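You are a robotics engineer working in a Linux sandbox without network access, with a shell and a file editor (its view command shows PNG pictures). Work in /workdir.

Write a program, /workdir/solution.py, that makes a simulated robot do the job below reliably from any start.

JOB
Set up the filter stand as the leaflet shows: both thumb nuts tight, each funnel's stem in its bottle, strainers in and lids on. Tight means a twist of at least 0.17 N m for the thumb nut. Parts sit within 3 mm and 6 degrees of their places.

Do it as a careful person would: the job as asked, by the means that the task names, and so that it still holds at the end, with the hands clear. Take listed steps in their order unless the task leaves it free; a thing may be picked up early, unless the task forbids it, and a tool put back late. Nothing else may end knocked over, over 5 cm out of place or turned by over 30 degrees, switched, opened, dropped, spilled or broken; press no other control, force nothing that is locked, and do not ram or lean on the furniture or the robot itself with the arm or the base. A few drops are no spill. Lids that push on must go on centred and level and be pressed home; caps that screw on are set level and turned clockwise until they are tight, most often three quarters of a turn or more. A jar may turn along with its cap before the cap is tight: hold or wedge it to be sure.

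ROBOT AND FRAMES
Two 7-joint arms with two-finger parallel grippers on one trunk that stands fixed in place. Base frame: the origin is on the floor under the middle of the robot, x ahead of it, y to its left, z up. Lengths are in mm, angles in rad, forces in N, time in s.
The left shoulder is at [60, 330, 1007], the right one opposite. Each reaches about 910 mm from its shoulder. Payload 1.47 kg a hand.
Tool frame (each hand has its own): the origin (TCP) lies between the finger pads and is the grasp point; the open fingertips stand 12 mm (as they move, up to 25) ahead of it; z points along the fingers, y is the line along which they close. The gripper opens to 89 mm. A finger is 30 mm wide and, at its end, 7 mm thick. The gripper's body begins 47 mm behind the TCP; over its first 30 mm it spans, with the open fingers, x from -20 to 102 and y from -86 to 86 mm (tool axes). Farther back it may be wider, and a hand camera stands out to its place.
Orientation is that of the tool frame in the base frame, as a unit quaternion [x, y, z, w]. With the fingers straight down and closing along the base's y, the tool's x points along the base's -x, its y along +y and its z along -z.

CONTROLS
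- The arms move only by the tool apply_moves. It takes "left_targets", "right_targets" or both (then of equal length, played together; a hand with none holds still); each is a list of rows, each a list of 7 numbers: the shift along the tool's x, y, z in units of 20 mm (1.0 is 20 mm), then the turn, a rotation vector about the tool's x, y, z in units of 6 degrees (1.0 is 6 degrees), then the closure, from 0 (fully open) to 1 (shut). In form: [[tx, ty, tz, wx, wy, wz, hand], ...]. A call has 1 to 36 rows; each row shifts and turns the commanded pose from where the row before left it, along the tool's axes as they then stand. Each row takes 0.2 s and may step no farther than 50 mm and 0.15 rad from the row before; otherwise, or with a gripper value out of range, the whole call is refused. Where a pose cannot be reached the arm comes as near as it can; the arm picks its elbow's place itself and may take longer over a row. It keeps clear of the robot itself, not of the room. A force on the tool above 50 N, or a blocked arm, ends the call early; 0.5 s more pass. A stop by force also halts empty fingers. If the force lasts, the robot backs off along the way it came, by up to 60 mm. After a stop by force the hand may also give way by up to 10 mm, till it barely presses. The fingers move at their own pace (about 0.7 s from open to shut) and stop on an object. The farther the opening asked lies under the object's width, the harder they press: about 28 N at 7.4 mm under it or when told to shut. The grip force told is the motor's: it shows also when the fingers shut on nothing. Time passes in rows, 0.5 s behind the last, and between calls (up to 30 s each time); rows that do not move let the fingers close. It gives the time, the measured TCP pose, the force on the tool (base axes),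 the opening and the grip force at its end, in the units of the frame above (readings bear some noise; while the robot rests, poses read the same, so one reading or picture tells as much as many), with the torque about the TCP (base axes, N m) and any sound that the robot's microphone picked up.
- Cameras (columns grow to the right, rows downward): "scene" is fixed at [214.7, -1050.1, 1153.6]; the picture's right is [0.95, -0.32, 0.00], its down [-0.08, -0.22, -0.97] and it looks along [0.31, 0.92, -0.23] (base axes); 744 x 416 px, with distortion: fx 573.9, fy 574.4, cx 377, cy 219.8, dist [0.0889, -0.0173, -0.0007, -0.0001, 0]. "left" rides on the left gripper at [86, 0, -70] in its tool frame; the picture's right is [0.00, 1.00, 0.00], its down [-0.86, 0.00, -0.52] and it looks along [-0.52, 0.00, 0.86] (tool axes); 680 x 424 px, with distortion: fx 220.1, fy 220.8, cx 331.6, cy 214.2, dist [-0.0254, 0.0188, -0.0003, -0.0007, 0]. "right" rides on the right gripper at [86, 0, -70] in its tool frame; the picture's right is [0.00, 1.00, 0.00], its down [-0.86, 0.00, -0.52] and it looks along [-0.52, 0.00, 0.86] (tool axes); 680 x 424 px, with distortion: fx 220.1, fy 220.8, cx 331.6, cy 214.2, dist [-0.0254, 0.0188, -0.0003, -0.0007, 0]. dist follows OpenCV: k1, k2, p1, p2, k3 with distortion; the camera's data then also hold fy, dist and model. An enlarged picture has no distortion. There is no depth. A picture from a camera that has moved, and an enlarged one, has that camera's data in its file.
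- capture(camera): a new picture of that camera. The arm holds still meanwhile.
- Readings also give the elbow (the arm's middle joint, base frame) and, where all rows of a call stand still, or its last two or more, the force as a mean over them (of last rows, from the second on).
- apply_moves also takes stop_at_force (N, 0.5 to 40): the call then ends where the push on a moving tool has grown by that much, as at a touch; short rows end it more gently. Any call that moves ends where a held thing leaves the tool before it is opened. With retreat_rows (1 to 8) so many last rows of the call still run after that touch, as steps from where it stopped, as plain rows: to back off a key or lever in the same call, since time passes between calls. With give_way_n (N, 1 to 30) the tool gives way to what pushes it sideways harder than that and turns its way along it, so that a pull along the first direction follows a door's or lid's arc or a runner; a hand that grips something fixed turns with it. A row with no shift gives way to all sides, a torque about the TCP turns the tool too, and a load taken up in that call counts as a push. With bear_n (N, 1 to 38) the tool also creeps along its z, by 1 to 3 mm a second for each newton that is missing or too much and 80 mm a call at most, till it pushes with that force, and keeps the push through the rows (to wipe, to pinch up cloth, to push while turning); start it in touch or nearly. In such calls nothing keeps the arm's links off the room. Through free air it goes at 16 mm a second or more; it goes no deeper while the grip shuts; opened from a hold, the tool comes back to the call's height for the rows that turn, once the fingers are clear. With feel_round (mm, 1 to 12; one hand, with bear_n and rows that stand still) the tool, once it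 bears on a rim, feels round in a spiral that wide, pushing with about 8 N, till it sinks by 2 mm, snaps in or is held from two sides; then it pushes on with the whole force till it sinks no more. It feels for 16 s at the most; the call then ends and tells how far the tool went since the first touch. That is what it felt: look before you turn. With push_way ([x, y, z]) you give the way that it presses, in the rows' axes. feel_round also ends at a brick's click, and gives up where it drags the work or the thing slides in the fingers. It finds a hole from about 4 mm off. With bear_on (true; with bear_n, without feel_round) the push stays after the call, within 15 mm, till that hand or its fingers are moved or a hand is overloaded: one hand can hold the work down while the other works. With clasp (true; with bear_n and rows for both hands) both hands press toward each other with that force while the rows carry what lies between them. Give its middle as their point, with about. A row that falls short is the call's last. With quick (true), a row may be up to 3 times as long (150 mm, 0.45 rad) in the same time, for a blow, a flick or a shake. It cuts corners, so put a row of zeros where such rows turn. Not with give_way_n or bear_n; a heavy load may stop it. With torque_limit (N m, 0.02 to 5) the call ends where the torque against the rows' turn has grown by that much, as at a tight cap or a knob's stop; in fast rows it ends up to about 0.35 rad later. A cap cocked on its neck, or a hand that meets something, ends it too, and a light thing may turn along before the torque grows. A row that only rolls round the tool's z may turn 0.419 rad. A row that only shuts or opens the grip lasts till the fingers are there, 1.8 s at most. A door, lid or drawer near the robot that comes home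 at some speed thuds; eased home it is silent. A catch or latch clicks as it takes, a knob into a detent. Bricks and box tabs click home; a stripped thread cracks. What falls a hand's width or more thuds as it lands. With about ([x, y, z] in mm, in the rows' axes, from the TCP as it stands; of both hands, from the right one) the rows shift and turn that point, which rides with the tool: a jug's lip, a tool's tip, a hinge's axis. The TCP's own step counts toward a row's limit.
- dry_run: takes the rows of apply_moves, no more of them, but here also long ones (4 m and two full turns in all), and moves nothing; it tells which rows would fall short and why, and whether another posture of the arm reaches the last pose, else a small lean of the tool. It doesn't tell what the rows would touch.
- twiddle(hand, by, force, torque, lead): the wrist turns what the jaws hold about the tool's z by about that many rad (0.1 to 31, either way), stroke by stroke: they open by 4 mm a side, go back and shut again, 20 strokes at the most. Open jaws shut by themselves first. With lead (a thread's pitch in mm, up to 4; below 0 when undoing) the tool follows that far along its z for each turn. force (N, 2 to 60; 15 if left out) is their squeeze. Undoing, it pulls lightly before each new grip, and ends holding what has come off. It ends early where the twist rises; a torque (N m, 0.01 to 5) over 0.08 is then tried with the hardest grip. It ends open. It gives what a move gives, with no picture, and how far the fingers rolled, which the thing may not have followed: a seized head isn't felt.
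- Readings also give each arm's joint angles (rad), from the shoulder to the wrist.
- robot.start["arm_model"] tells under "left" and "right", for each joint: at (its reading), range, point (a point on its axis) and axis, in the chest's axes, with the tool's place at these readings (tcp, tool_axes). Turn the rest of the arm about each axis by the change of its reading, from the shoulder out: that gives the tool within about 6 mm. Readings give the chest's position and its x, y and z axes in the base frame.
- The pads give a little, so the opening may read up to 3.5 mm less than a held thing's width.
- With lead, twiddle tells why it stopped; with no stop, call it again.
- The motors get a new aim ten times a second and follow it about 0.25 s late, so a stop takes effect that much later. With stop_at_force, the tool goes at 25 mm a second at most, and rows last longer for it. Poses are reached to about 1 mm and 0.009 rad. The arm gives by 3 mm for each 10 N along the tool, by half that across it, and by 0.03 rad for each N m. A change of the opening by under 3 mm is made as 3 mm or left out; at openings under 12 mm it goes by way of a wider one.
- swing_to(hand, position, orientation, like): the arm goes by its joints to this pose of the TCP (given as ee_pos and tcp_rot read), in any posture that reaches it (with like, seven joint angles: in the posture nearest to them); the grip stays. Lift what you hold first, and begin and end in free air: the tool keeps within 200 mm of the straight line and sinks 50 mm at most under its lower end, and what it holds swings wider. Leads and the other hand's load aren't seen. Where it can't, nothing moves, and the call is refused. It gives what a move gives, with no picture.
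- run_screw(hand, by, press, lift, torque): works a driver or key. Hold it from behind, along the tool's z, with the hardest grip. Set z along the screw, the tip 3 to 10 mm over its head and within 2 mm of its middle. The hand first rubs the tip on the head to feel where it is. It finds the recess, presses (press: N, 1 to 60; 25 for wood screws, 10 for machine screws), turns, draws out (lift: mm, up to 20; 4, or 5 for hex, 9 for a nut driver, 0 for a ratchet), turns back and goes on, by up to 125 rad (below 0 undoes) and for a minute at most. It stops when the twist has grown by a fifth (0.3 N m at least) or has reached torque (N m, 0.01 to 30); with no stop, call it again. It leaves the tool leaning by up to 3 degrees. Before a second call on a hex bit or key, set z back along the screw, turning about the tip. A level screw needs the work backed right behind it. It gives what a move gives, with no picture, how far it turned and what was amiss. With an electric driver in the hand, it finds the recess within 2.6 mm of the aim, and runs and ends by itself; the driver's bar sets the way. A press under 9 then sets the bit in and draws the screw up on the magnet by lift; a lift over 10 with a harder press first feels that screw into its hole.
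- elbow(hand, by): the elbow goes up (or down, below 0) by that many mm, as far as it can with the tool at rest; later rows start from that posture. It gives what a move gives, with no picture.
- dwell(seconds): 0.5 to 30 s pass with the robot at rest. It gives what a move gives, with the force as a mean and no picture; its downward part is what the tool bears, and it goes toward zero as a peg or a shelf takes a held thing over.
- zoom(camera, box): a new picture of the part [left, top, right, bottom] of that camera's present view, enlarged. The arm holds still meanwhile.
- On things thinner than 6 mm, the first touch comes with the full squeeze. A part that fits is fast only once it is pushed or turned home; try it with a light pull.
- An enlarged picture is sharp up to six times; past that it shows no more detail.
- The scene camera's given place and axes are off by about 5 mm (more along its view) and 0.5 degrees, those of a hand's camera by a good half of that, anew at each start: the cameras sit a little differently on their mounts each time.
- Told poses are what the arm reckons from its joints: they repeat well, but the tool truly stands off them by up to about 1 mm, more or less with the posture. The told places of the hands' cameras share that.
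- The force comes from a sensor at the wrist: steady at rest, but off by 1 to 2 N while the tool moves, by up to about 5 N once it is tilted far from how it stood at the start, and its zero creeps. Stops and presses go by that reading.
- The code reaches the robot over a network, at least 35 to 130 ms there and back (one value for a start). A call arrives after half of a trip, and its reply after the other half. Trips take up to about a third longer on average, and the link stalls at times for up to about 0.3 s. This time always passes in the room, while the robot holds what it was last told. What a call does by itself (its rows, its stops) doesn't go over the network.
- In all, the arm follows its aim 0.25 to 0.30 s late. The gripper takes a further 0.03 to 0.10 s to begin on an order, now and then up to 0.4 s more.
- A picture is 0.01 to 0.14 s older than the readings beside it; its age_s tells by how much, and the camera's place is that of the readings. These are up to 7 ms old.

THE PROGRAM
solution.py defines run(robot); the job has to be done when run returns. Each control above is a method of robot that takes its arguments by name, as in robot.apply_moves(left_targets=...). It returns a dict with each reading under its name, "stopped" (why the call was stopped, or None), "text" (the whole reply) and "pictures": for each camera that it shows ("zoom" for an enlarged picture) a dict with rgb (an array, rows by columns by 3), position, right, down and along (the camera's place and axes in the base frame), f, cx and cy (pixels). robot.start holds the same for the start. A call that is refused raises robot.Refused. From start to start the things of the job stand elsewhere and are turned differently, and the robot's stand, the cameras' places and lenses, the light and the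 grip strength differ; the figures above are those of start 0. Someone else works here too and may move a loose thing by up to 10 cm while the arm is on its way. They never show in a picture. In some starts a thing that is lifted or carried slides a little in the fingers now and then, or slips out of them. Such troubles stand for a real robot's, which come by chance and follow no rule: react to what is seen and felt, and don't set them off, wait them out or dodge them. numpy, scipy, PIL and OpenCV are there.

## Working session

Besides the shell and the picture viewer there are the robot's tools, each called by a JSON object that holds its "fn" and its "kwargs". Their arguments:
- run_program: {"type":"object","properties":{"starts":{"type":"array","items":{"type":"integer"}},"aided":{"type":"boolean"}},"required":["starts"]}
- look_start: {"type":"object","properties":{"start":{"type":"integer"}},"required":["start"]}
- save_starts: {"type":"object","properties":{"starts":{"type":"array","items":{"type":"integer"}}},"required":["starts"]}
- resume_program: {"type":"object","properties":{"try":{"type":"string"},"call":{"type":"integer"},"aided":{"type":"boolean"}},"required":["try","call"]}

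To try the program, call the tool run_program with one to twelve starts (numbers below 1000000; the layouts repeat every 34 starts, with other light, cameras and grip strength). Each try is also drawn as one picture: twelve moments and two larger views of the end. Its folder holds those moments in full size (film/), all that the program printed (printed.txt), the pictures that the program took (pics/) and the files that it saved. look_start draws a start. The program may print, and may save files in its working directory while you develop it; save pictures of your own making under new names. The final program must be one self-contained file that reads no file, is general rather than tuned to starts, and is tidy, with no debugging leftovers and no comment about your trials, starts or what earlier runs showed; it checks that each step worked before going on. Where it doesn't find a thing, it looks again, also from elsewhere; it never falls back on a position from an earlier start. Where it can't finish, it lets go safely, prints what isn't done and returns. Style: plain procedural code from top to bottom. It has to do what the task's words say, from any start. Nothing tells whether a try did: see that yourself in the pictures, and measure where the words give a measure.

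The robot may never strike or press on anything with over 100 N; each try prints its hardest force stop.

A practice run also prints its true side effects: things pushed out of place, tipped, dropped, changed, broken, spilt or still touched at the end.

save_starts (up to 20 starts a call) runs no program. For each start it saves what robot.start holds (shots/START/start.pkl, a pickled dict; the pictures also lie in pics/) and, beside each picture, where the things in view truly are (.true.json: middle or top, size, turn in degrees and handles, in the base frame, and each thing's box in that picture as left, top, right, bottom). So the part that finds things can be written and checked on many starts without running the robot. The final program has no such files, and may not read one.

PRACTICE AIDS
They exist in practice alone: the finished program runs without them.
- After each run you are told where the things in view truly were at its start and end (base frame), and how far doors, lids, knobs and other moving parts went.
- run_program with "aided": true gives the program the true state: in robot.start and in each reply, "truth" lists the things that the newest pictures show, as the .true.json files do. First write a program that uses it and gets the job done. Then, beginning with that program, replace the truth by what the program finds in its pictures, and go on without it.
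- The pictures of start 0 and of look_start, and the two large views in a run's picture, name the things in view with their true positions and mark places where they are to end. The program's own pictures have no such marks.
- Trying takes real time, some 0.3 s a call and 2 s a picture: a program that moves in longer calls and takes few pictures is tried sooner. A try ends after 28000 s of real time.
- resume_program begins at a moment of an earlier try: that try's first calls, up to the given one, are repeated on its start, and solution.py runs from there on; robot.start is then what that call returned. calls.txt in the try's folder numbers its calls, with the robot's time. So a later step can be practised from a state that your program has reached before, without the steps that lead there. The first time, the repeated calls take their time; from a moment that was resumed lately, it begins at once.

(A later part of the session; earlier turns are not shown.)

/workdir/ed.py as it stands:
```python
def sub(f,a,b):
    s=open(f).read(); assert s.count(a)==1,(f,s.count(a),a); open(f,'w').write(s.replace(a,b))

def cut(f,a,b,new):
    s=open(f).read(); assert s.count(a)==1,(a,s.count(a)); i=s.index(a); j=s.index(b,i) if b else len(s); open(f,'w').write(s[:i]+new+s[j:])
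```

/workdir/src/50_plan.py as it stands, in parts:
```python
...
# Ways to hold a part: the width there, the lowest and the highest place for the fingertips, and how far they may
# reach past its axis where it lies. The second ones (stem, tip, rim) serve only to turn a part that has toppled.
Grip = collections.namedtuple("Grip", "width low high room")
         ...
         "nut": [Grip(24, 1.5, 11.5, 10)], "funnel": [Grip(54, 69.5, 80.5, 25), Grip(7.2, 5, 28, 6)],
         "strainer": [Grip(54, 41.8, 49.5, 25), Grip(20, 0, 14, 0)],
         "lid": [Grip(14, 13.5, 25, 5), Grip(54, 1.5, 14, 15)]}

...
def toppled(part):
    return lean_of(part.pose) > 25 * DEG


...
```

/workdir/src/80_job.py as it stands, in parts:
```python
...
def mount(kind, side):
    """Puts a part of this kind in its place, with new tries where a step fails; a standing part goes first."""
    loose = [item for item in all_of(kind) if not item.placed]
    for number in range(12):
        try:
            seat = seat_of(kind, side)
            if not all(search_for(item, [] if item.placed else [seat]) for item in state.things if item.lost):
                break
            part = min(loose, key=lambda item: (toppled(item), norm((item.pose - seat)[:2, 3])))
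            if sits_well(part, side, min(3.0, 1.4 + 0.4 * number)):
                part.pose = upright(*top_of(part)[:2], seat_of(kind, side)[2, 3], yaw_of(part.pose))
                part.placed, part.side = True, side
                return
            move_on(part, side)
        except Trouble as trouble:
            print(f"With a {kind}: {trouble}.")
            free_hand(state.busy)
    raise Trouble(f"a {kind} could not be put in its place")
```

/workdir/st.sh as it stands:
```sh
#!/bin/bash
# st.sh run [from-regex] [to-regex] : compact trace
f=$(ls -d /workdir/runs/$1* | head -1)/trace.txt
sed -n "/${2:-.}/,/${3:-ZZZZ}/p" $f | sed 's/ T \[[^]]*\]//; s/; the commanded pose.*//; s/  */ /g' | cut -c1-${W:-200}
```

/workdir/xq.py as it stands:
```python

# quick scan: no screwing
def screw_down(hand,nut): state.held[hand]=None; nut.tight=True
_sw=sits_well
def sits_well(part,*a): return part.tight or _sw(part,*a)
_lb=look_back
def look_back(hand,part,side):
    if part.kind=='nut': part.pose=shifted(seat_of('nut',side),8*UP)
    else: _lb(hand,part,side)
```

```bash
cd /workdir; W=190 ./st.sh 032 '===== bottle' '===== post' | grep -vE 'swing|set_opening' | sed 's/ Ey[^]]*\] //' | cut -c1-150 | sed -n '1,62p' | grep -vE 'seen_loose|take '
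```

```text
===== bottle 1 @531 real 630 cpu 77 rss 488
!! With a bottle: no grip reaches the bottle and its place.
== search @531 bottle [ 586.49 -162.14 -160. ] r[0. 0. 0.]
 #532 683s travel r 10 [507.2, -233.0, 1060.2] F [0.2, -0.1, -0.1] w 88.7 0.0
 #534 684s travel r 2 [507.3, -233.0, 1060.2] F [0.1, 0.0, -0.2] w 88.7 0.0
 #536 687s travel r 2 [506.6, -92.3, 1059.5] F [0.1, 0.1, 0.3] w 88.7 0.2
 match74 @537 bottle [ 586. -162.] s 0.21 (array([ 583., -171., 764.]), 90) 2s
!! found bottle [ 583. -171. 764.] lean 90
 grip right w 48 tilt 16 along 0 head 90 42 from [ 587.21 -250.81 740. ] r[0. 0. 0.] rest None 0.8s
 #538 693s travel r 12 [587.6, -252.7, 883.2] F [-0.2, 0.2, -0.3] w 64.1 0.0
 #543 699s settle r 2 [587.5, -251.1, 803.9] F [0.0, 0.7, -0.4] w 64.1 0.1
 #544 700s settle r 2 [587.1, -252.2, 804.0] F [0.0, 0.7, -0.2] w 64.1 0.2
 #545 701s settle r 2 [588.3, -252.4, 804.0] F [-0.1, 0.5, -0.3] w 64.1 0.0
 #547 704s move_on r 3 [588.3, -252.9, 822.0] F [0.0, 0.1, -1.1] w 47.3 27.2
 #548 708s travel r 20 [650.8, 95.7, 854.9] F [-0.1, -0.1, -0.9] w 47.3 27.1
 fit79 @549 look_in_hand bottle [653.38 97.25 791.97] r[ 0.43 0.18 -48.25] d [1.5 0.2 1.2] s 0.54 w 0.41
 fit80 @549 look_in_hand bottle [653.38 97.26 791.99] r[ 0.42 0.19 -48.23] d [1.5 0.2 1.2] s 0.54 w 0.41
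 inhand [ 1.58 0.89 -0.75] [ 0.03 -0.05 0. ]
 fit81 @550 look_at_seat base [618.77 82.93 740. ] r[ 0. 0. 26.56] d [-0.3 2.2 0. ] s 0.72 w 0.51
 fit82 @550 look_at_seat base [618.76 82.97 740. ] r[ 0. 0. 26.51] d [-0.3 2.3 0. ] s 0.72 w 0.51
 #551 710s settle r 2 [649.0, 97.7, 831.7] F [0.0, 0.3, -1.1] w 47.3 27.3
 #552 711s settle r 2 [649.0, 97.8, 831.8] F [0.2, 0.2, -1.2] w 47.3 27.3
 #553 712s settle r 2 [648.3, 98.7, 831.2] F [0.0, -0.1, -1.0] w 47.3 27.2
 #554 714s insert r 9 [649.4, 98.3, 822.2] F [0.1, -0.4, 4.6] w 47.3 28.1
 depth [1.02 0.43 1.26]
 #555 716s settle r 2 [649.3, 98.2, 822.5] F [0.1, 0.2, -0.8] w 47.3 27.3
 #557 719s let_go r 8 [649.6, 98.4, 884.1] F [-0.4, 0.0, 0.0] w 56.8 0.2
 #558 720s look_back r 2 [650.1, 98.1, 904.3] F [0.4, 0.2, 0.0] w 56.8 0.0
 fit83 @559 look_back bottle [651.61 99.27 758. ] r[ 0. 0. -48.29] d [0.6 0.2 0. ] s 0.59 w 0.47
 fit84 @559 look_back bottle [651.99 99.68 758.83] r[ 0.26 -0.06 -48.29] d [1. 0.7 0.8] s 0.68 w 0.51
===== bottle -1 @559 real 665 cpu 81 rss 488
 grip left w 48 tilt -56 along 0 head -85 -138 from [ 587.46 -217.11 764. ] r[-73.29 66.61 73.29] rest None 1.8s
 #560 723s travel r 2 [650.0, 98.1, 904.0] F [0.4, 0.1, 0.0] w 56.8 0.0
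 #563 727s travel r 2 [420.7, -470.0, 1099.4] F [-0.1, 0.3, -0.2] w 56.8 0.0
 #564 729s travel l 2 [479.6, 300.0, 1399.7] F [0.3, 0.0, 0.2] w 63.5 0.1
 #568 736s travel l 4 [582.2, -153.8, 840.2] F [-0.3, -0.3, 0.4] w 63.5 0.1
 #574 743s move_on l 3 [581.8, -156.7, 789.0] F [0.0, -0.3, -0.5] w 46.4 21.9
 #575 745s travel l 8 [581.3, -157.0, 944.2] F [0.1, -0.3, -0.4] w 46.4 22.1
 #579 752s travel l 5 [583.1, 61.9, 860.2] F [0.6, 0.7, 12.4] w 46.4 22.5
 fit89 @580 look_in_hand bottle [591.74 68.33 799.13] r[ 0.08 -0.65 42.02] d [2.6 1.5 2.3] s 0.21 w 0.19
 fit90 @580 look_in_hand bottle [590.32 67.21 785.11] r[-0.91 1.8 41.91] d [ 1.2 0.4 -11.7] s 0.35 w 0.28
 inhand [ 8.05 -0.5 9.34] [-0.03 2.21 0.01]
 fit91 @581 look_at_seat base [618. 81.98 740. ] r[ 0. 0. 26.8] d [-0.8 -1. 0. ] s 0.49 w 0.34
 fit92 @581 look_at_seat base [617.99 81.98 740. ] r[ 0. 0. 26.81] d [-0.8 -1. 0. ] s 0.49 w 0.34
 #582 753s settle l 2 [579.2, 57.8, 850.4] F [2.1, 0.9, 23.3] w 46.4 21.8
!! With a bottle: the left hand met something.
 #583 755s travel l 5 [576.4, 58.6, 920.4] F [0.0, 0.1, -0.4] w 46.4 22.3
 #587 762s travel l 7 [582.2, -156.8, 799.4] F [-0.1, -0.6, -0.6] w 46.4 22.6
 #588 764s set_down l 13 [583.1, -157.6, 773.1] F [0.2, -0.6, 0.9] w 46.4 22.2["stopped in row 12 (left hand): the force on the tool changed by as 
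 #589 766s settle l 2 [582.2, -157.2, 773.0] F [-0.5, -0.3, 0.7] w 46.4 22.4
```

```bash
cd /workdir; python3 - <<'E'
from ed import *
f='src/50_plan.py'
sub(f,'''         "strainer": [Grip(54, 41.8, 49.5, 25), Grip(20, 0, 14, 0)],
         "lid": [''','''         "strainer": [Grip(54, 41.8, 49.5, 25)], "lid": [''')
sub(f,"(stem, tip, rim)","(stem, rim)")
f='src/80_job.py'
sub(f,'''    for number in range(12):
''','''    for item in loose:
        item.lost = item.lost or toppled(item)
    for number in range(12):
''')
E
./build.sh dev xq.py
```

```text
1744 solution.py
```

{"fn": "run_program", "kwargs": {"starts": [100,101,107,114,118,125]}}

```text
start 100: the program ran to its end; ended at 508 s after 354 calls; force stops 0; side effects: none; picture: runs/033_start100/film.png
truly, at the start (base frame, mm): filter stand base middle [731.0, -65.0, 752.0], turned -79.0 degrees; funnel bridge middle [474.0, -14.0, 756.0], turned -94.0 degrees; square post middle [657.0, -231.0, 831.0], turned -90.0 degrees; catch bottle middle [470.0, -306.0, 786.0], turned -96.0 degrees; plastic funnel middle [709.0, 366.0, 781.0], turned -72.0 degrees; cone strainer middle [489.0, 251.0, 765.0], turned -125.0 degrees; strainer lid middle [612.0, -67.0, 754.0], turned -168.0 degrees; square post middle [658.0, -291.0, 831.0], turned -90.0 degrees; catch bottle middle [565.0, -148.0, 786.0], turned -150.0 degrees; plastic funnel middle [801.0, 253.0, 781.0], turned 180.0 degrees; cone strainer middle [597.0, 59.0, 765.0], turned -23.0 degrees; strainer lid middle [471.0, 161.0, 754.0], turned -9.0 degrees; thumb nut middle [610.0, -231.0, 772.0], turned -90.0 degrees; thumb nut middle [611.0, -291.0, 772.0], turned -90.0 degrees; funnel rack middle [660.0, 200.0, 779.0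], turned -90.0 degrees; bridge rest middle [474.0, -14.0, 745.0], turned -94.0 degrees
truly, at the end (base frame, mm): filter stand base middle [731.0, -65.0, 752.0], turned -79.0 degrees; funnel bridge middle [731.0, -64.0, 899.0], turned -79.0 degrees; square post middle [748.0, -151.0, 831.0], turned 11.0 degrees; catch bottle middle [725.0, -30.0, 804.0], turned -115.0 degrees; plastic funnel middle [724.0, -29.0, 878.0], turned -122.0 degrees; cone strainer middle [725.0, -30.0, 904.0], turned -100.0 degrees; strainer lid middle [738.0, -100.0, 938.0], turned 143.0 degrees; square post middle [715.0, 21.0, 831.0], turned -79.0 degrees; catch bottle middle [739.0, -100.0, 804.0], turned 176.0 degrees; plastic funnel middle [737.0, -99.0, 878.0], turned 145.0 degrees; cone strainer middle [738.0, -99.0, 904.0], turned -88.0 degrees; strainer lid middle [724.0, -29.0, 938.0], turned -28.0 degrees; thumb nut middle [748.0, -151.0, 919.0], turned -61.0 degrees; thumb nut middle [715.0, 21.0, 919.0], turned -47.0 degrees; tube connector middle [470.0, -513.0, 746.0], turned 180.0 degrees; tube connector middle [507.0, -491.0, 746.0], turned 180.0 degrees
@351 The filter stand is set up.

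start 101: the program ran to its end; ended at 568 s after 403 calls; force stops 0; side effects: none; picture: runs/033_start101/film.png
truly, at the start (base frame, mm): filter stand base middle [567.0, 32.0, 752.0], turned -134.0 degrees; funnel bridge middle [365.0, 29.0, 756.0], turned 96.0 degrees; square post middle [656.0, -160.0, 831.0], turned -76.0 degrees; catch bottle middle [388.0, -171.0, 786.0], turned -115.0 degrees; plastic funnel middle [631.0, 294.0, 791.0], turned -86.0 degrees; cone strainer middle [454.0, 299.0, 765.0], turned -11.0 degrees; strainer lid middle [334.0, 323.0, 754.0], turned 90.0 degrees; square post middle [670.0, -218.0, 831.0], turned -76.0 degrees; catch bottle middle [549.0, -307.0, 786.0], turned 153.0 degrees; plastic funnel middle [637.0, 214.0, 791.0], turned -86.0 degrees; cone strainer middle [557.0, 208.0, 803.0], turned -86.0 degrees; strainer lid middle [424.0, 215.0, 754.0], turned -154.0 degrees; thumb nut middle [610.0, -171.0, 772.0], turned -76.0 degrees; thumb nut middle [625.0, -229.0, 772.0], turned -76.0 degrees; bridge rest middle [372.0, -6.0, 745.0], turned -89.0 degrees; funnel rack middle [594.0, 251.0, 779.0], turned -86.0 degrees
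truly, at the end (base frame, mm): filter stand base middle [567.0, 32.0, 752.0], turned -134.0 degrees; funnel bridge middle [567.0, 33.0, 899.0], turned 46.0 degrees; square post middle [628.0, 96.0, 831.0], turned 46.0 degrees; catch bottle middle [542.0, 5.0, 804.0], turned 121.0 degrees; plastic funnel middle [543.0, 6.0, 878.0], turned -39.0 degrees; cone strainer middle [543.0, 7.0, 904.0], turned -11.0 degrees; strainer lid middle [543.0, 7.0, 938.0], turned 67.0 degrees; square post middle [507.0, -32.0, 831.0], turned -44.0 degrees; catch bottle middle [593.0, 59.0, 804.0], turned -176.0 degrees; plastic funnel middle [592.0, 58.0, 878.0], turned -29.0 degrees; cone strainer middle [593.0, 59.0, 904.0], turned -71.0 degrees; strainer lid middle [593.0, 58.0, 938.0], turned -107.0 degrees; thumb nut middle [628.0, 96.0, 919.0], turned -7.0 degrees; thumb nut middle [507.0, -32.0, 919.0], turned 2.0 degrees; citrus feed bottle middle [575.0, -455.0, 795.0], turned -90.0 degrees; amber feed bottle middle [575.0, -535.0, 795.0], turned -90.0 degrees
@54 With a bottle: the bottle is out of the fingers.
@67 found bottle [ 344. -151.  764.] lean 90
@90 found bottle [ 318. -139.  764.] lean 90
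@399 The filter stand is set up.

start 107: the program ran to its end; ended at 470 s after 347 calls; force stops 0; side effects: none; picture: runs/033_start107/film.png
truly, at the start (base frame, mm): filter stand base middle [570.0, -34.0, 752.0], turned -79.0 degrees; funnel bridge middle [436.0, -5.0, 756.0], turned -81.0 degrees; square post middle [678.0, -227.0, 831.0], turned -82.0 degrees; catch bottle middle [516.0, -211.0, 786.0], turned -46.0 degrees; plastic funnel middle [711.0, 12.0, 781.0], turned -16.0 degrees; cone strainer middle [768.0, 288.0, 765.0], turned 162.0 degrees; strainer lid middle [418.0, 331.0, 754.0], turned -177.0 degrees; square post middle [687.0, -287.0, 831.0], turned -82.0 degrees; catch bottle middle [430.0, -195.0, 786.0], turned -42.0 degrees; plastic funnel middle [474.0, 207.0, 781.0], turned 23.0 degrees; cone strainer middle [715.0, 125.0, 765.0], turned 83.0 degrees; strainer lid middle [632.0, 388.0, 754.0], turned -108.0 degrees; thumb nut middle [632.0, -233.0, 772.0], turned -82.0 degrees; thumb nut middle [640.0, -293.0, 772.0], turned -82.0 degrees; dosing pump middle [618.0, -700.0, 778.0], turned -90.0 degrees; amber feed bottle middle [625.0, -535.0, 795.0], turned -90.0 degrees
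truly, at the end (base frame, mm): filter stand base middle [570.0, -34.0, 752.0], turned -79.0 degrees; funnel bridge middle [571.0, -35.0, 899.0], turned -79.0 degrees; square post middle [588.0, -120.0, 831.0], turned -169.0 degrees; catch bottle middle [578.0, -69.0, 804.0], turned -35.0 degrees; plastic funnel middle [578.0, -70.0, 878.0], turned -33.0 degrees; cone strainer middle [565.0, 0.0, 904.0], turned 115.0 degrees; strainer lid middle [578.0, -71.0, 938.0], turned 103.0 degrees; square post middle [553.0, 52.0, 831.0], turned 11.0 degrees; catch bottle middle [563.0, 1.0, 804.0], turned -16.0 degrees; plastic funnel middle [565.0, 0.0, 878.0], turned -57.0 degrees; cone strainer middle [578.0, -70.0, 904.0], turned 96.0 degrees; strainer lid middle [565.0, -1.0, 938.0], turned -98.0 degrees; thumb nut middle [588.0, -120.0, 919.0], turned -23.0 degrees; thumb nut middle [553.0, 52.0, 919.0], turned -8.0 degrees; tube connector middle [420.0, -463.0, 746.0], turned 180.0 degrees; tube connector middle [457.0, -441.0, 746.0], turned 180.0 degrees
@342 The filter stand is set up.

start 114: the program ran to its end; ended at 596 s after 440 calls; force stops 0; side effects: none; picture: runs/033_start114/film.png
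truly, at the start (base frame, mm): filter stand base middle [714.0, -12.0, 752.0], turned -107.0 degrees; funnel bridge middle [508.0, -176.0, 746.0], turned -150.0 degrees; square post middle [736.0, -219.0, 831.0], turned -93.0 degrees; catch bottle middle [555.0, -406.0, 786.0], turned 131.0 degrees; plastic funnel middle [655.0, 386.0, 781.0], turned 35.0 degrees; cone strainer middle [611.0, 239.0, 803.0], turned -90.0 degrees; strainer lid middle [520.0, 269.0, 754.0], turned 166.0 degrees; square post middle [733.0, -279.0, 831.0], turned -93.0 degrees; catch bottle middle [683.0, -364.0, 786.0], turned 89.0 degrees; plastic funnel middle [691.0, 160.0, 791.0], turned -90.0 degrees; cone strainer middle [531.0, 374.0, 765.0], turned -179.0 degrees; strainer lid middle [468.0, 107.0, 754.0], turned -25.0 degrees; thumb nut middle [690.0, -217.0, 772.0], turned -93.0 degrees; thumb nut middle [686.0, -277.0, 772.0], turned -93.0 degrees; tube connector middle [470.0, -513.0, 746.0], turned 180.0 degrees; funnel rack middle [651.0, 199.0, 779.0], turned -90.0 degrees
truly, at the end (base frame, mm): filter stand base middle [714.0, -12.0, 752.0], turned -107.0 degrees; funnel bridge middle [714.0, -13.0, 899.0], turned -107.0 degrees; square post middle [740.0, 72.0, 831.0], turned -17.0 degrees; catch bottle middle [725.0, 22.0, 804.0], turned 131.0 degrees; plastic funnel middle [703.0, -47.0, 878.0], turned 162.0 degrees; cone strainer middle [725.0, 21.0, 904.0], turned -123.0 degrees; strainer lid middle [704.0, -47.0, 938.0], turned 163.0 degrees; square post middle [688.0, -96.0, 831.0], turned -17.0 degrees; catch bottle middle [703.0, -47.0, 804.0], turned 12.0 degrees; plastic funnel middle [725.0, 21.0, 878.0], turned -47.0 degrees; cone strainer middle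 [703.0, -47.0, 904.0], turned 73.0 degrees; strainer lid middle [726.0, 21.0, 938.0], turned -58.0 degrees; thumb nut middle [740.0, 72.0, 919.0], turned 27.0 degrees; thumb nut middle [688.0, -96.0, 919.0], turned -24.0 degrees; tube connector middle [470.0, -513.0, 746.0], turned 180.0 degrees; tube connector middle [507.0, -491.0, 746.0], turned 180.0 degrees
@49 With a bottle: the bottle is out of the fingers.
@67 found bottle [ 615. -315.  764.] lean 90
@91 found bottle [ 615. -315.  762.] lean 90
@184 With a bridge: the bridge is out of the fingers.
@190 found bridge [ 504. -174.  745.] lean 2
@285 With a funnel: the funnel is not where it was seen.
@308 found funnel [752. 443. 757.] lean 71
@439 The filter stand is set up.

start 118: the program ran to its end; ended at 499 s after 356 calls; force stops 0; side effects: none; picture: runs/033_start118/film.png
truly, at the start (base frame, mm): filter stand base middle [686.0, -59.0, 752.0], turned 80.0 degrees; funnel bridge middle [425.0, -13.0, 756.0], turned -91.0 degrees; square post middle [727.0, -220.0, 831.0], turned -87.0 degrees; catch bottle middle [556.0, -172.0, 786.0], turned -107.0 degrees; plastic funnel middle [777.0, 319.0, 781.0], turned -9.0 degrees; cone strainer middle [481.0, 237.0, 765.0], turned -125.0 degrees; strainer lid middle [539.0, 341.0, 754.0], turned -1.0 degrees; square post middle [730.0, -280.0, 831.0], turned -87.0 degrees; catch bottle middle [584.0, -307.0, 786.0], turned -43.0 degrees; plastic funnel middle [650.0, 160.0, 791.0], turned -90.0 degrees; cone strainer middle [732.0, 168.0, 765.0], turned -175.0 degrees; strainer lid middle [385.0, 245.0, 754.0], turned 21.0 degrees; thumb nut middle [680.0, -222.0, 772.0], turned -87.0 degrees; thumb nut middle [683.0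, -282.0, 772.0], turned -87.0 degrees; funnel rack middle [610.0, 200.0, 779.0], turned -90.0 degrees; bridge rest middle [415.0, -74.0, 745.0], turned -84.0 degrees
truly, at the end (base frame, mm): filter stand base middle [686.0, -59.0, 752.0], turned 80.0 degrees; funnel bridge middle [686.0, -59.0, 899.0], turned -100.0 degrees; square post middle [701.0, 28.0, 831.0], turned -10.0 degrees; catch bottle middle [693.0, -23.0, 804.0], turned -85.0 degrees; plastic funnel middle [680.0, -95.0, 878.0], turned -86.0 degrees; cone strainer middle [680.0, -95.0, 904.0], turned -103.0 degrees; strainer lid middle [693.0, -26.0, 938.0], turned 31.0 degrees; square post middle [671.0, -146.0, 831.0], turned -10.0 degrees; catch bottle middle [681.0, -94.0, 804.0], turned 36.0 degrees; plastic funnel middle [693.0, -24.0, 878.0], turned -55.0 degrees; cone strainer middle [692.0, -24.0, 904.0], turned 155.0 degrees; strainer lid middle [680.0, -94.0, 938.0], turned -19.0 degrees; thumb nut middle [701.0, 28.0, 919.0], turned -45.0 degrees; thumb nut middle [671.0, -146.0, 919.0], turned -28.0 degrees; tube connector middle [457.0, -491.0, 746.0], turned 180.0 degrees; tube connector middle [420.0, -513.0, 746.0], turned 180.0 degrees
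@238 With a strainer: the strainer is out of the fingers.
@246 found strainer [732. 168. 766.] lean 0
@355 The filter stand is set up.

start 125: the program ran to its end; ended at 500 s after 374 calls; force stops 0; side effects: none; picture: runs/033_start125/film.png
truly, at the start (base frame, mm): filter stand base middle [552.0, -13.0, 752.0], turned -89.0 degrees; funnel bridge middle [403.0, -43.0, 755.0], turned -100.0 degrees; square post middle [629.0, -211.0, 831.0], turned -62.0 degrees; catch bottle middle [415.0, -240.0, 786.0], turned 20.0 degrees; plastic funnel middle [604.0, 279.0, 791.0], turned -90.0 degrees; cone strainer middle [480.0, 410.0, 765.0], turned 40.0 degrees; strainer lid middle [396.0, 364.0, 754.0], turned -94.0 degrees; square post middle [657.0, -264.0, 831.0], turned -62.0 degrees; catch bottle middle [503.0, -175.0, 786.0], turned -93.0 degrees; plastic funnel middle [687.0, 125.0, 781.0], turned 3.0 degrees; cone strainer middle [672.0, 43.0, 765.0], turned 57.0 degrees; strainer lid middle [386.0, 175.0, 754.0], turned -174.0 degrees; thumb nut middle [588.0, -232.0, 772.0], turned -62.0 degrees; thumb nut middle [615.0, -286.0, 772.0], turned -62.0 degrees; funnel rack middle [564.0, 238.0, 779.0], turned -90.0 degrees; bridge rest middle [400.0, 0.0, 745.0], turned -90.0 degrees
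truly, at the end (base frame, mm): filter stand base middle [552.0, -13.0, 752.0], turned -89.0 degrees; funnel bridge middle [553.0, -14.0, 899.0], turned -90.0 degrees; square post middle [553.0, -101.0, 831.0], turned -89.0 degrees; catch bottle middle [552.0, 24.0, 804.0], turned 51.0 degrees; plastic funnel middle [552.0, 22.0, 878.0], turned -179.0 degrees; cone strainer middle [552.0, 22.0, 904.0], turned 40.0 degrees; strainer lid middle [553.0, 22.0, 938.0], turned -137.0 degrees; square post middle [551.0, 75.0, 831.0], turned 1.0 degrees; catch bottle middle [553.0, -50.0, 804.0], turned -48.0 degrees; plastic funnel middle [552.0, -49.0, 878.0], turned -26.0 degrees; cone strainer middle [553.0, -49.0, 904.0], turned 72.0 degrees; strainer lid middle [553.0, -49.0, 938.0], turned 128.0 degrees; thumb nut middle [553.0, -101.0, 919.0], turned 19.0 degrees; thumb nut middle [551.0, 75.0, 919.0], turned 24.0 degrees; citrus feed bottle middle [575.0, -455.0, 795.0], turned -90.0 degrees; tube connector middle [444.0, -459.0, 746.0], turned 180.0 degrees
@370 The filter stand is set up.
```

```bash
cd /workdir; for s in 100 101 107 114 118 125; do echo $s $(grep offcentre runs/033_start$s/trace.txt | sed 's/offcentre //; s/ *-\?0\. *\]/]/; s/funnel/f/; s/strainer/s/; s/lid/l/'); done; W=150 ./st.sh 033_start118 '===== lid' | grep -vE 'swing|travel|take|seen_loose' | sed 's/ Ey[^]]*\] //' | head -24
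```

```text
100 f [-1.13 -0.05] 1.1 f [-0.96 0.34] 1.0 s [-0.99 1.09] 1.5 s [-0.52 -0.9] 1.0 l [ 0.31 -0.18] 0.4 l [-0.23 0.32] 0.4
101 f [-0.21 -0.59] 0.6 f [ 0.95 -0.67] 1.2 s [ 0.08 -0.03] 0.1 s [-0.4 -0.24] 0.5 l [ 0.7 -0.05] 0.7 l [ 0.59 -0.21] 0.6
107 f [-0.49 -0.18] 0.5 f [0.73 0.49] 0.9 s [-0.44 0.3] 0.5 s [0.07 0.2] 0.2 l [-0.1 -0.61] 0.6 l [-0.19 -0.] 0.2
114 f [-0.07 0.21] 0.2 f [-0.39 0.19] 0.4 s [-0.99 -0.22] 1.0 s [-1.57 0.38] 1.6 l [ 0.55 -0.27] 0.6 l [ 0.42 -0.18] 0.5
118 f [0.64 0.03] 0.6 f [-0.9 0.05] 0.9 s [-0.87 1.87] 2.1 s [-0.46 -1.34] 1.4 l [ 0.31 -1.58] 1.6 l [-0.14 0.19] 0.2
125 f [-0.4 -0.05] 0.4 f [-0.68 0.13] 0.7 s [-0.78 1.09] 1.3 s [-0.87 0.95] 1.3 l [ 0. -1.07] 1.1 l [-0.04 -0.01] 0.0
===== lid 1 @303 real 397 cpu 33 rss 323
 grip left w 14 tilt 16 along 0 head -60 -25 from [542.01 341.71 740. ] r[0. 0. 0.] rest None 0.7s
 #310 435s settle l 2 [539.3, 343.2, 781.8] F [-0.9, -0.5, -0.1] w 30.4 0.1
 #311 436s settle l 2 [539.2, 343.2, 781.8] F [-0.6, -0.4, -0.1] w 30.4 0.1
 #312 437s settle l 2 [538.7, 344.7, 781.8] F [-0.9, -0.1, -0.1] w 30.4 0.0
 #313 439s set_opening l 4 [538.7, 344.7, 781.7] F [-0.8, -0.2, -0.4] w 14.0 21.8
 #314 440s move_on l 3 [538.8, 344.6, 799.0] F [-0.4, -0.2, -0.5] w 14.0 22.2
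 fit138 @319 look_in_hand lid [676.32 -11.29 955.04] r[-0.65 -0.34 35.15] d [ 1.2 0.7 -0.7] s 0.63 w 0.44
 fit139 @319 look_in_hand lid [676.33 -11.25 955.02] r[-0.37 -0.55 35.13] d [ 1.2 0.7 -0.7] s 0.65 w 0.44
 inhand [ 0.28 -1.08 0.77] [ 0.05 0.63 -0. ]
 fit140 @320 look_at_seat strainer [693.71 -22.57 878.3 ] r[ 0. 0. -40.17] d [ 1.5 -3.1 0. ] s 0.58 w 0.40
 fit141 @320 look_at_seat strainer [693.71 -22.57 878.3 ] r[ 0. 0. -40.17] d [ 1.5 -3.1 0. ] s 0.58 w 0.40
 #321 448s insert l 2 [690.7, -21.8, 990.8] F [-0.6, -0.2, -0.7] w 14.0 21.4
 #322 449s settle l 2 [690.2, -22.5, 976.2] F [-0.7, -0.3, -0.8] w 14.0 21.6
 #323 452s insert l 9 [691.2, -22.4, 965.9] F [-0.6, 0.2, 4.0] w 14.0 21.9
 depth [ 1. -0.36 0.31]
 #324 453s settle l 2 [691.4, -24.1, 966.3] F [-0.7, -0.3, -0.6] w 14.0 21.2
 #325 454s set_opening l 3 [691.5, -24.0, 966.6] F [-0.6, -0.1, -0.4] w 22.8 0.0
 #326 455s let_go l 3 [691.4, -24.1, 984.7] F [-0.5, -0.2, -0.5] w 22.8 0.1
 #327 456s look_back l 2 [691.3, -24.0, 1004.8] F [-0.7, 0.0, -0.4] w 22.8 0.1
 fit142 @328 look_back bridge [688.06 -57.97 892.5 ] r[ -0. -0. -99.93] d [-0.2 1.9 0. ] s 0.68 w 0.55
 fit143 @329 look_back lid [694.58 -24.08 923.2 ] r[ 0. 0. 35.15] d [ 1.2 -3.4 0. ] s 0.67 w 0.47
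 fit144 @329 look_back lid [694.81 -24.25 923.97] r[-0.32 -0.03 35.15] d [ 1.4 -3.6 0.8] s 0.70 w 0.50
 offcentre lid [ 0.31 -1.58 0. ] 1.6
```

```bash
cd /workdir && ls && wc -l src/* && cat build.sh
```

```text
__pycache__
a.out
all.txt
b.out
build.sh
cam.py
dbg.py
dev.py
e1.py
e2.py
e3.py
ed.py
exp_lib.py
failsrange(0_34_2).pkl
failsrange(1_34_2).pkl
lib.py
lint.py
m.py
meas.py
mont.py
pics
prof
rs.sh
runs
sf.py
shots
show.py
solution.py
src
src_v1
st.sh
start0
t1.py
t10.py
t11.py
t12.py
t13.py
t14.py
t15.py
t16.py
t2.py
t20.py
t21.py
t22.py
t23.py
t24.py
t25.py
t26.py
t27.py
t28.py
t3.py
t30.out
t30.py
t31.py
t32.py
t33.py
t33b.py
t33c.py
t33d.py
t34.py
t35.py
t36.py
t37.py
t38.py
t4.py
t5.py
t6.py
t7.py
t8.py
t9.py
tags.py
tr.py
v
x0.py
x1.py
x2.py
x3.py
x4.py
x5.py
xq.py
   23 src/10_head.py
  186 src/20_shapes.py
  153 src/30_fit.py
  230 src/40_arm.py
  320 src/50_plan.py
   60 src/60_look.py
  169 src/65_find.py
  166 src/70_survey.py
  302 src/80_job.py
   33 src/90_run.py
 1642 total
#!/bin/bash
# build.sh            -> final ; build.sh dev [extra.py] -> with dev wrapper
cd /workdir
if [ -z "$1" ]; then cat src/[1-9]*.py > solution.py; else cat src/[1-9]*.py dev.py $2 > solution.py; fi
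python3 -m py_compile solution.py && wc -l solution.py
```

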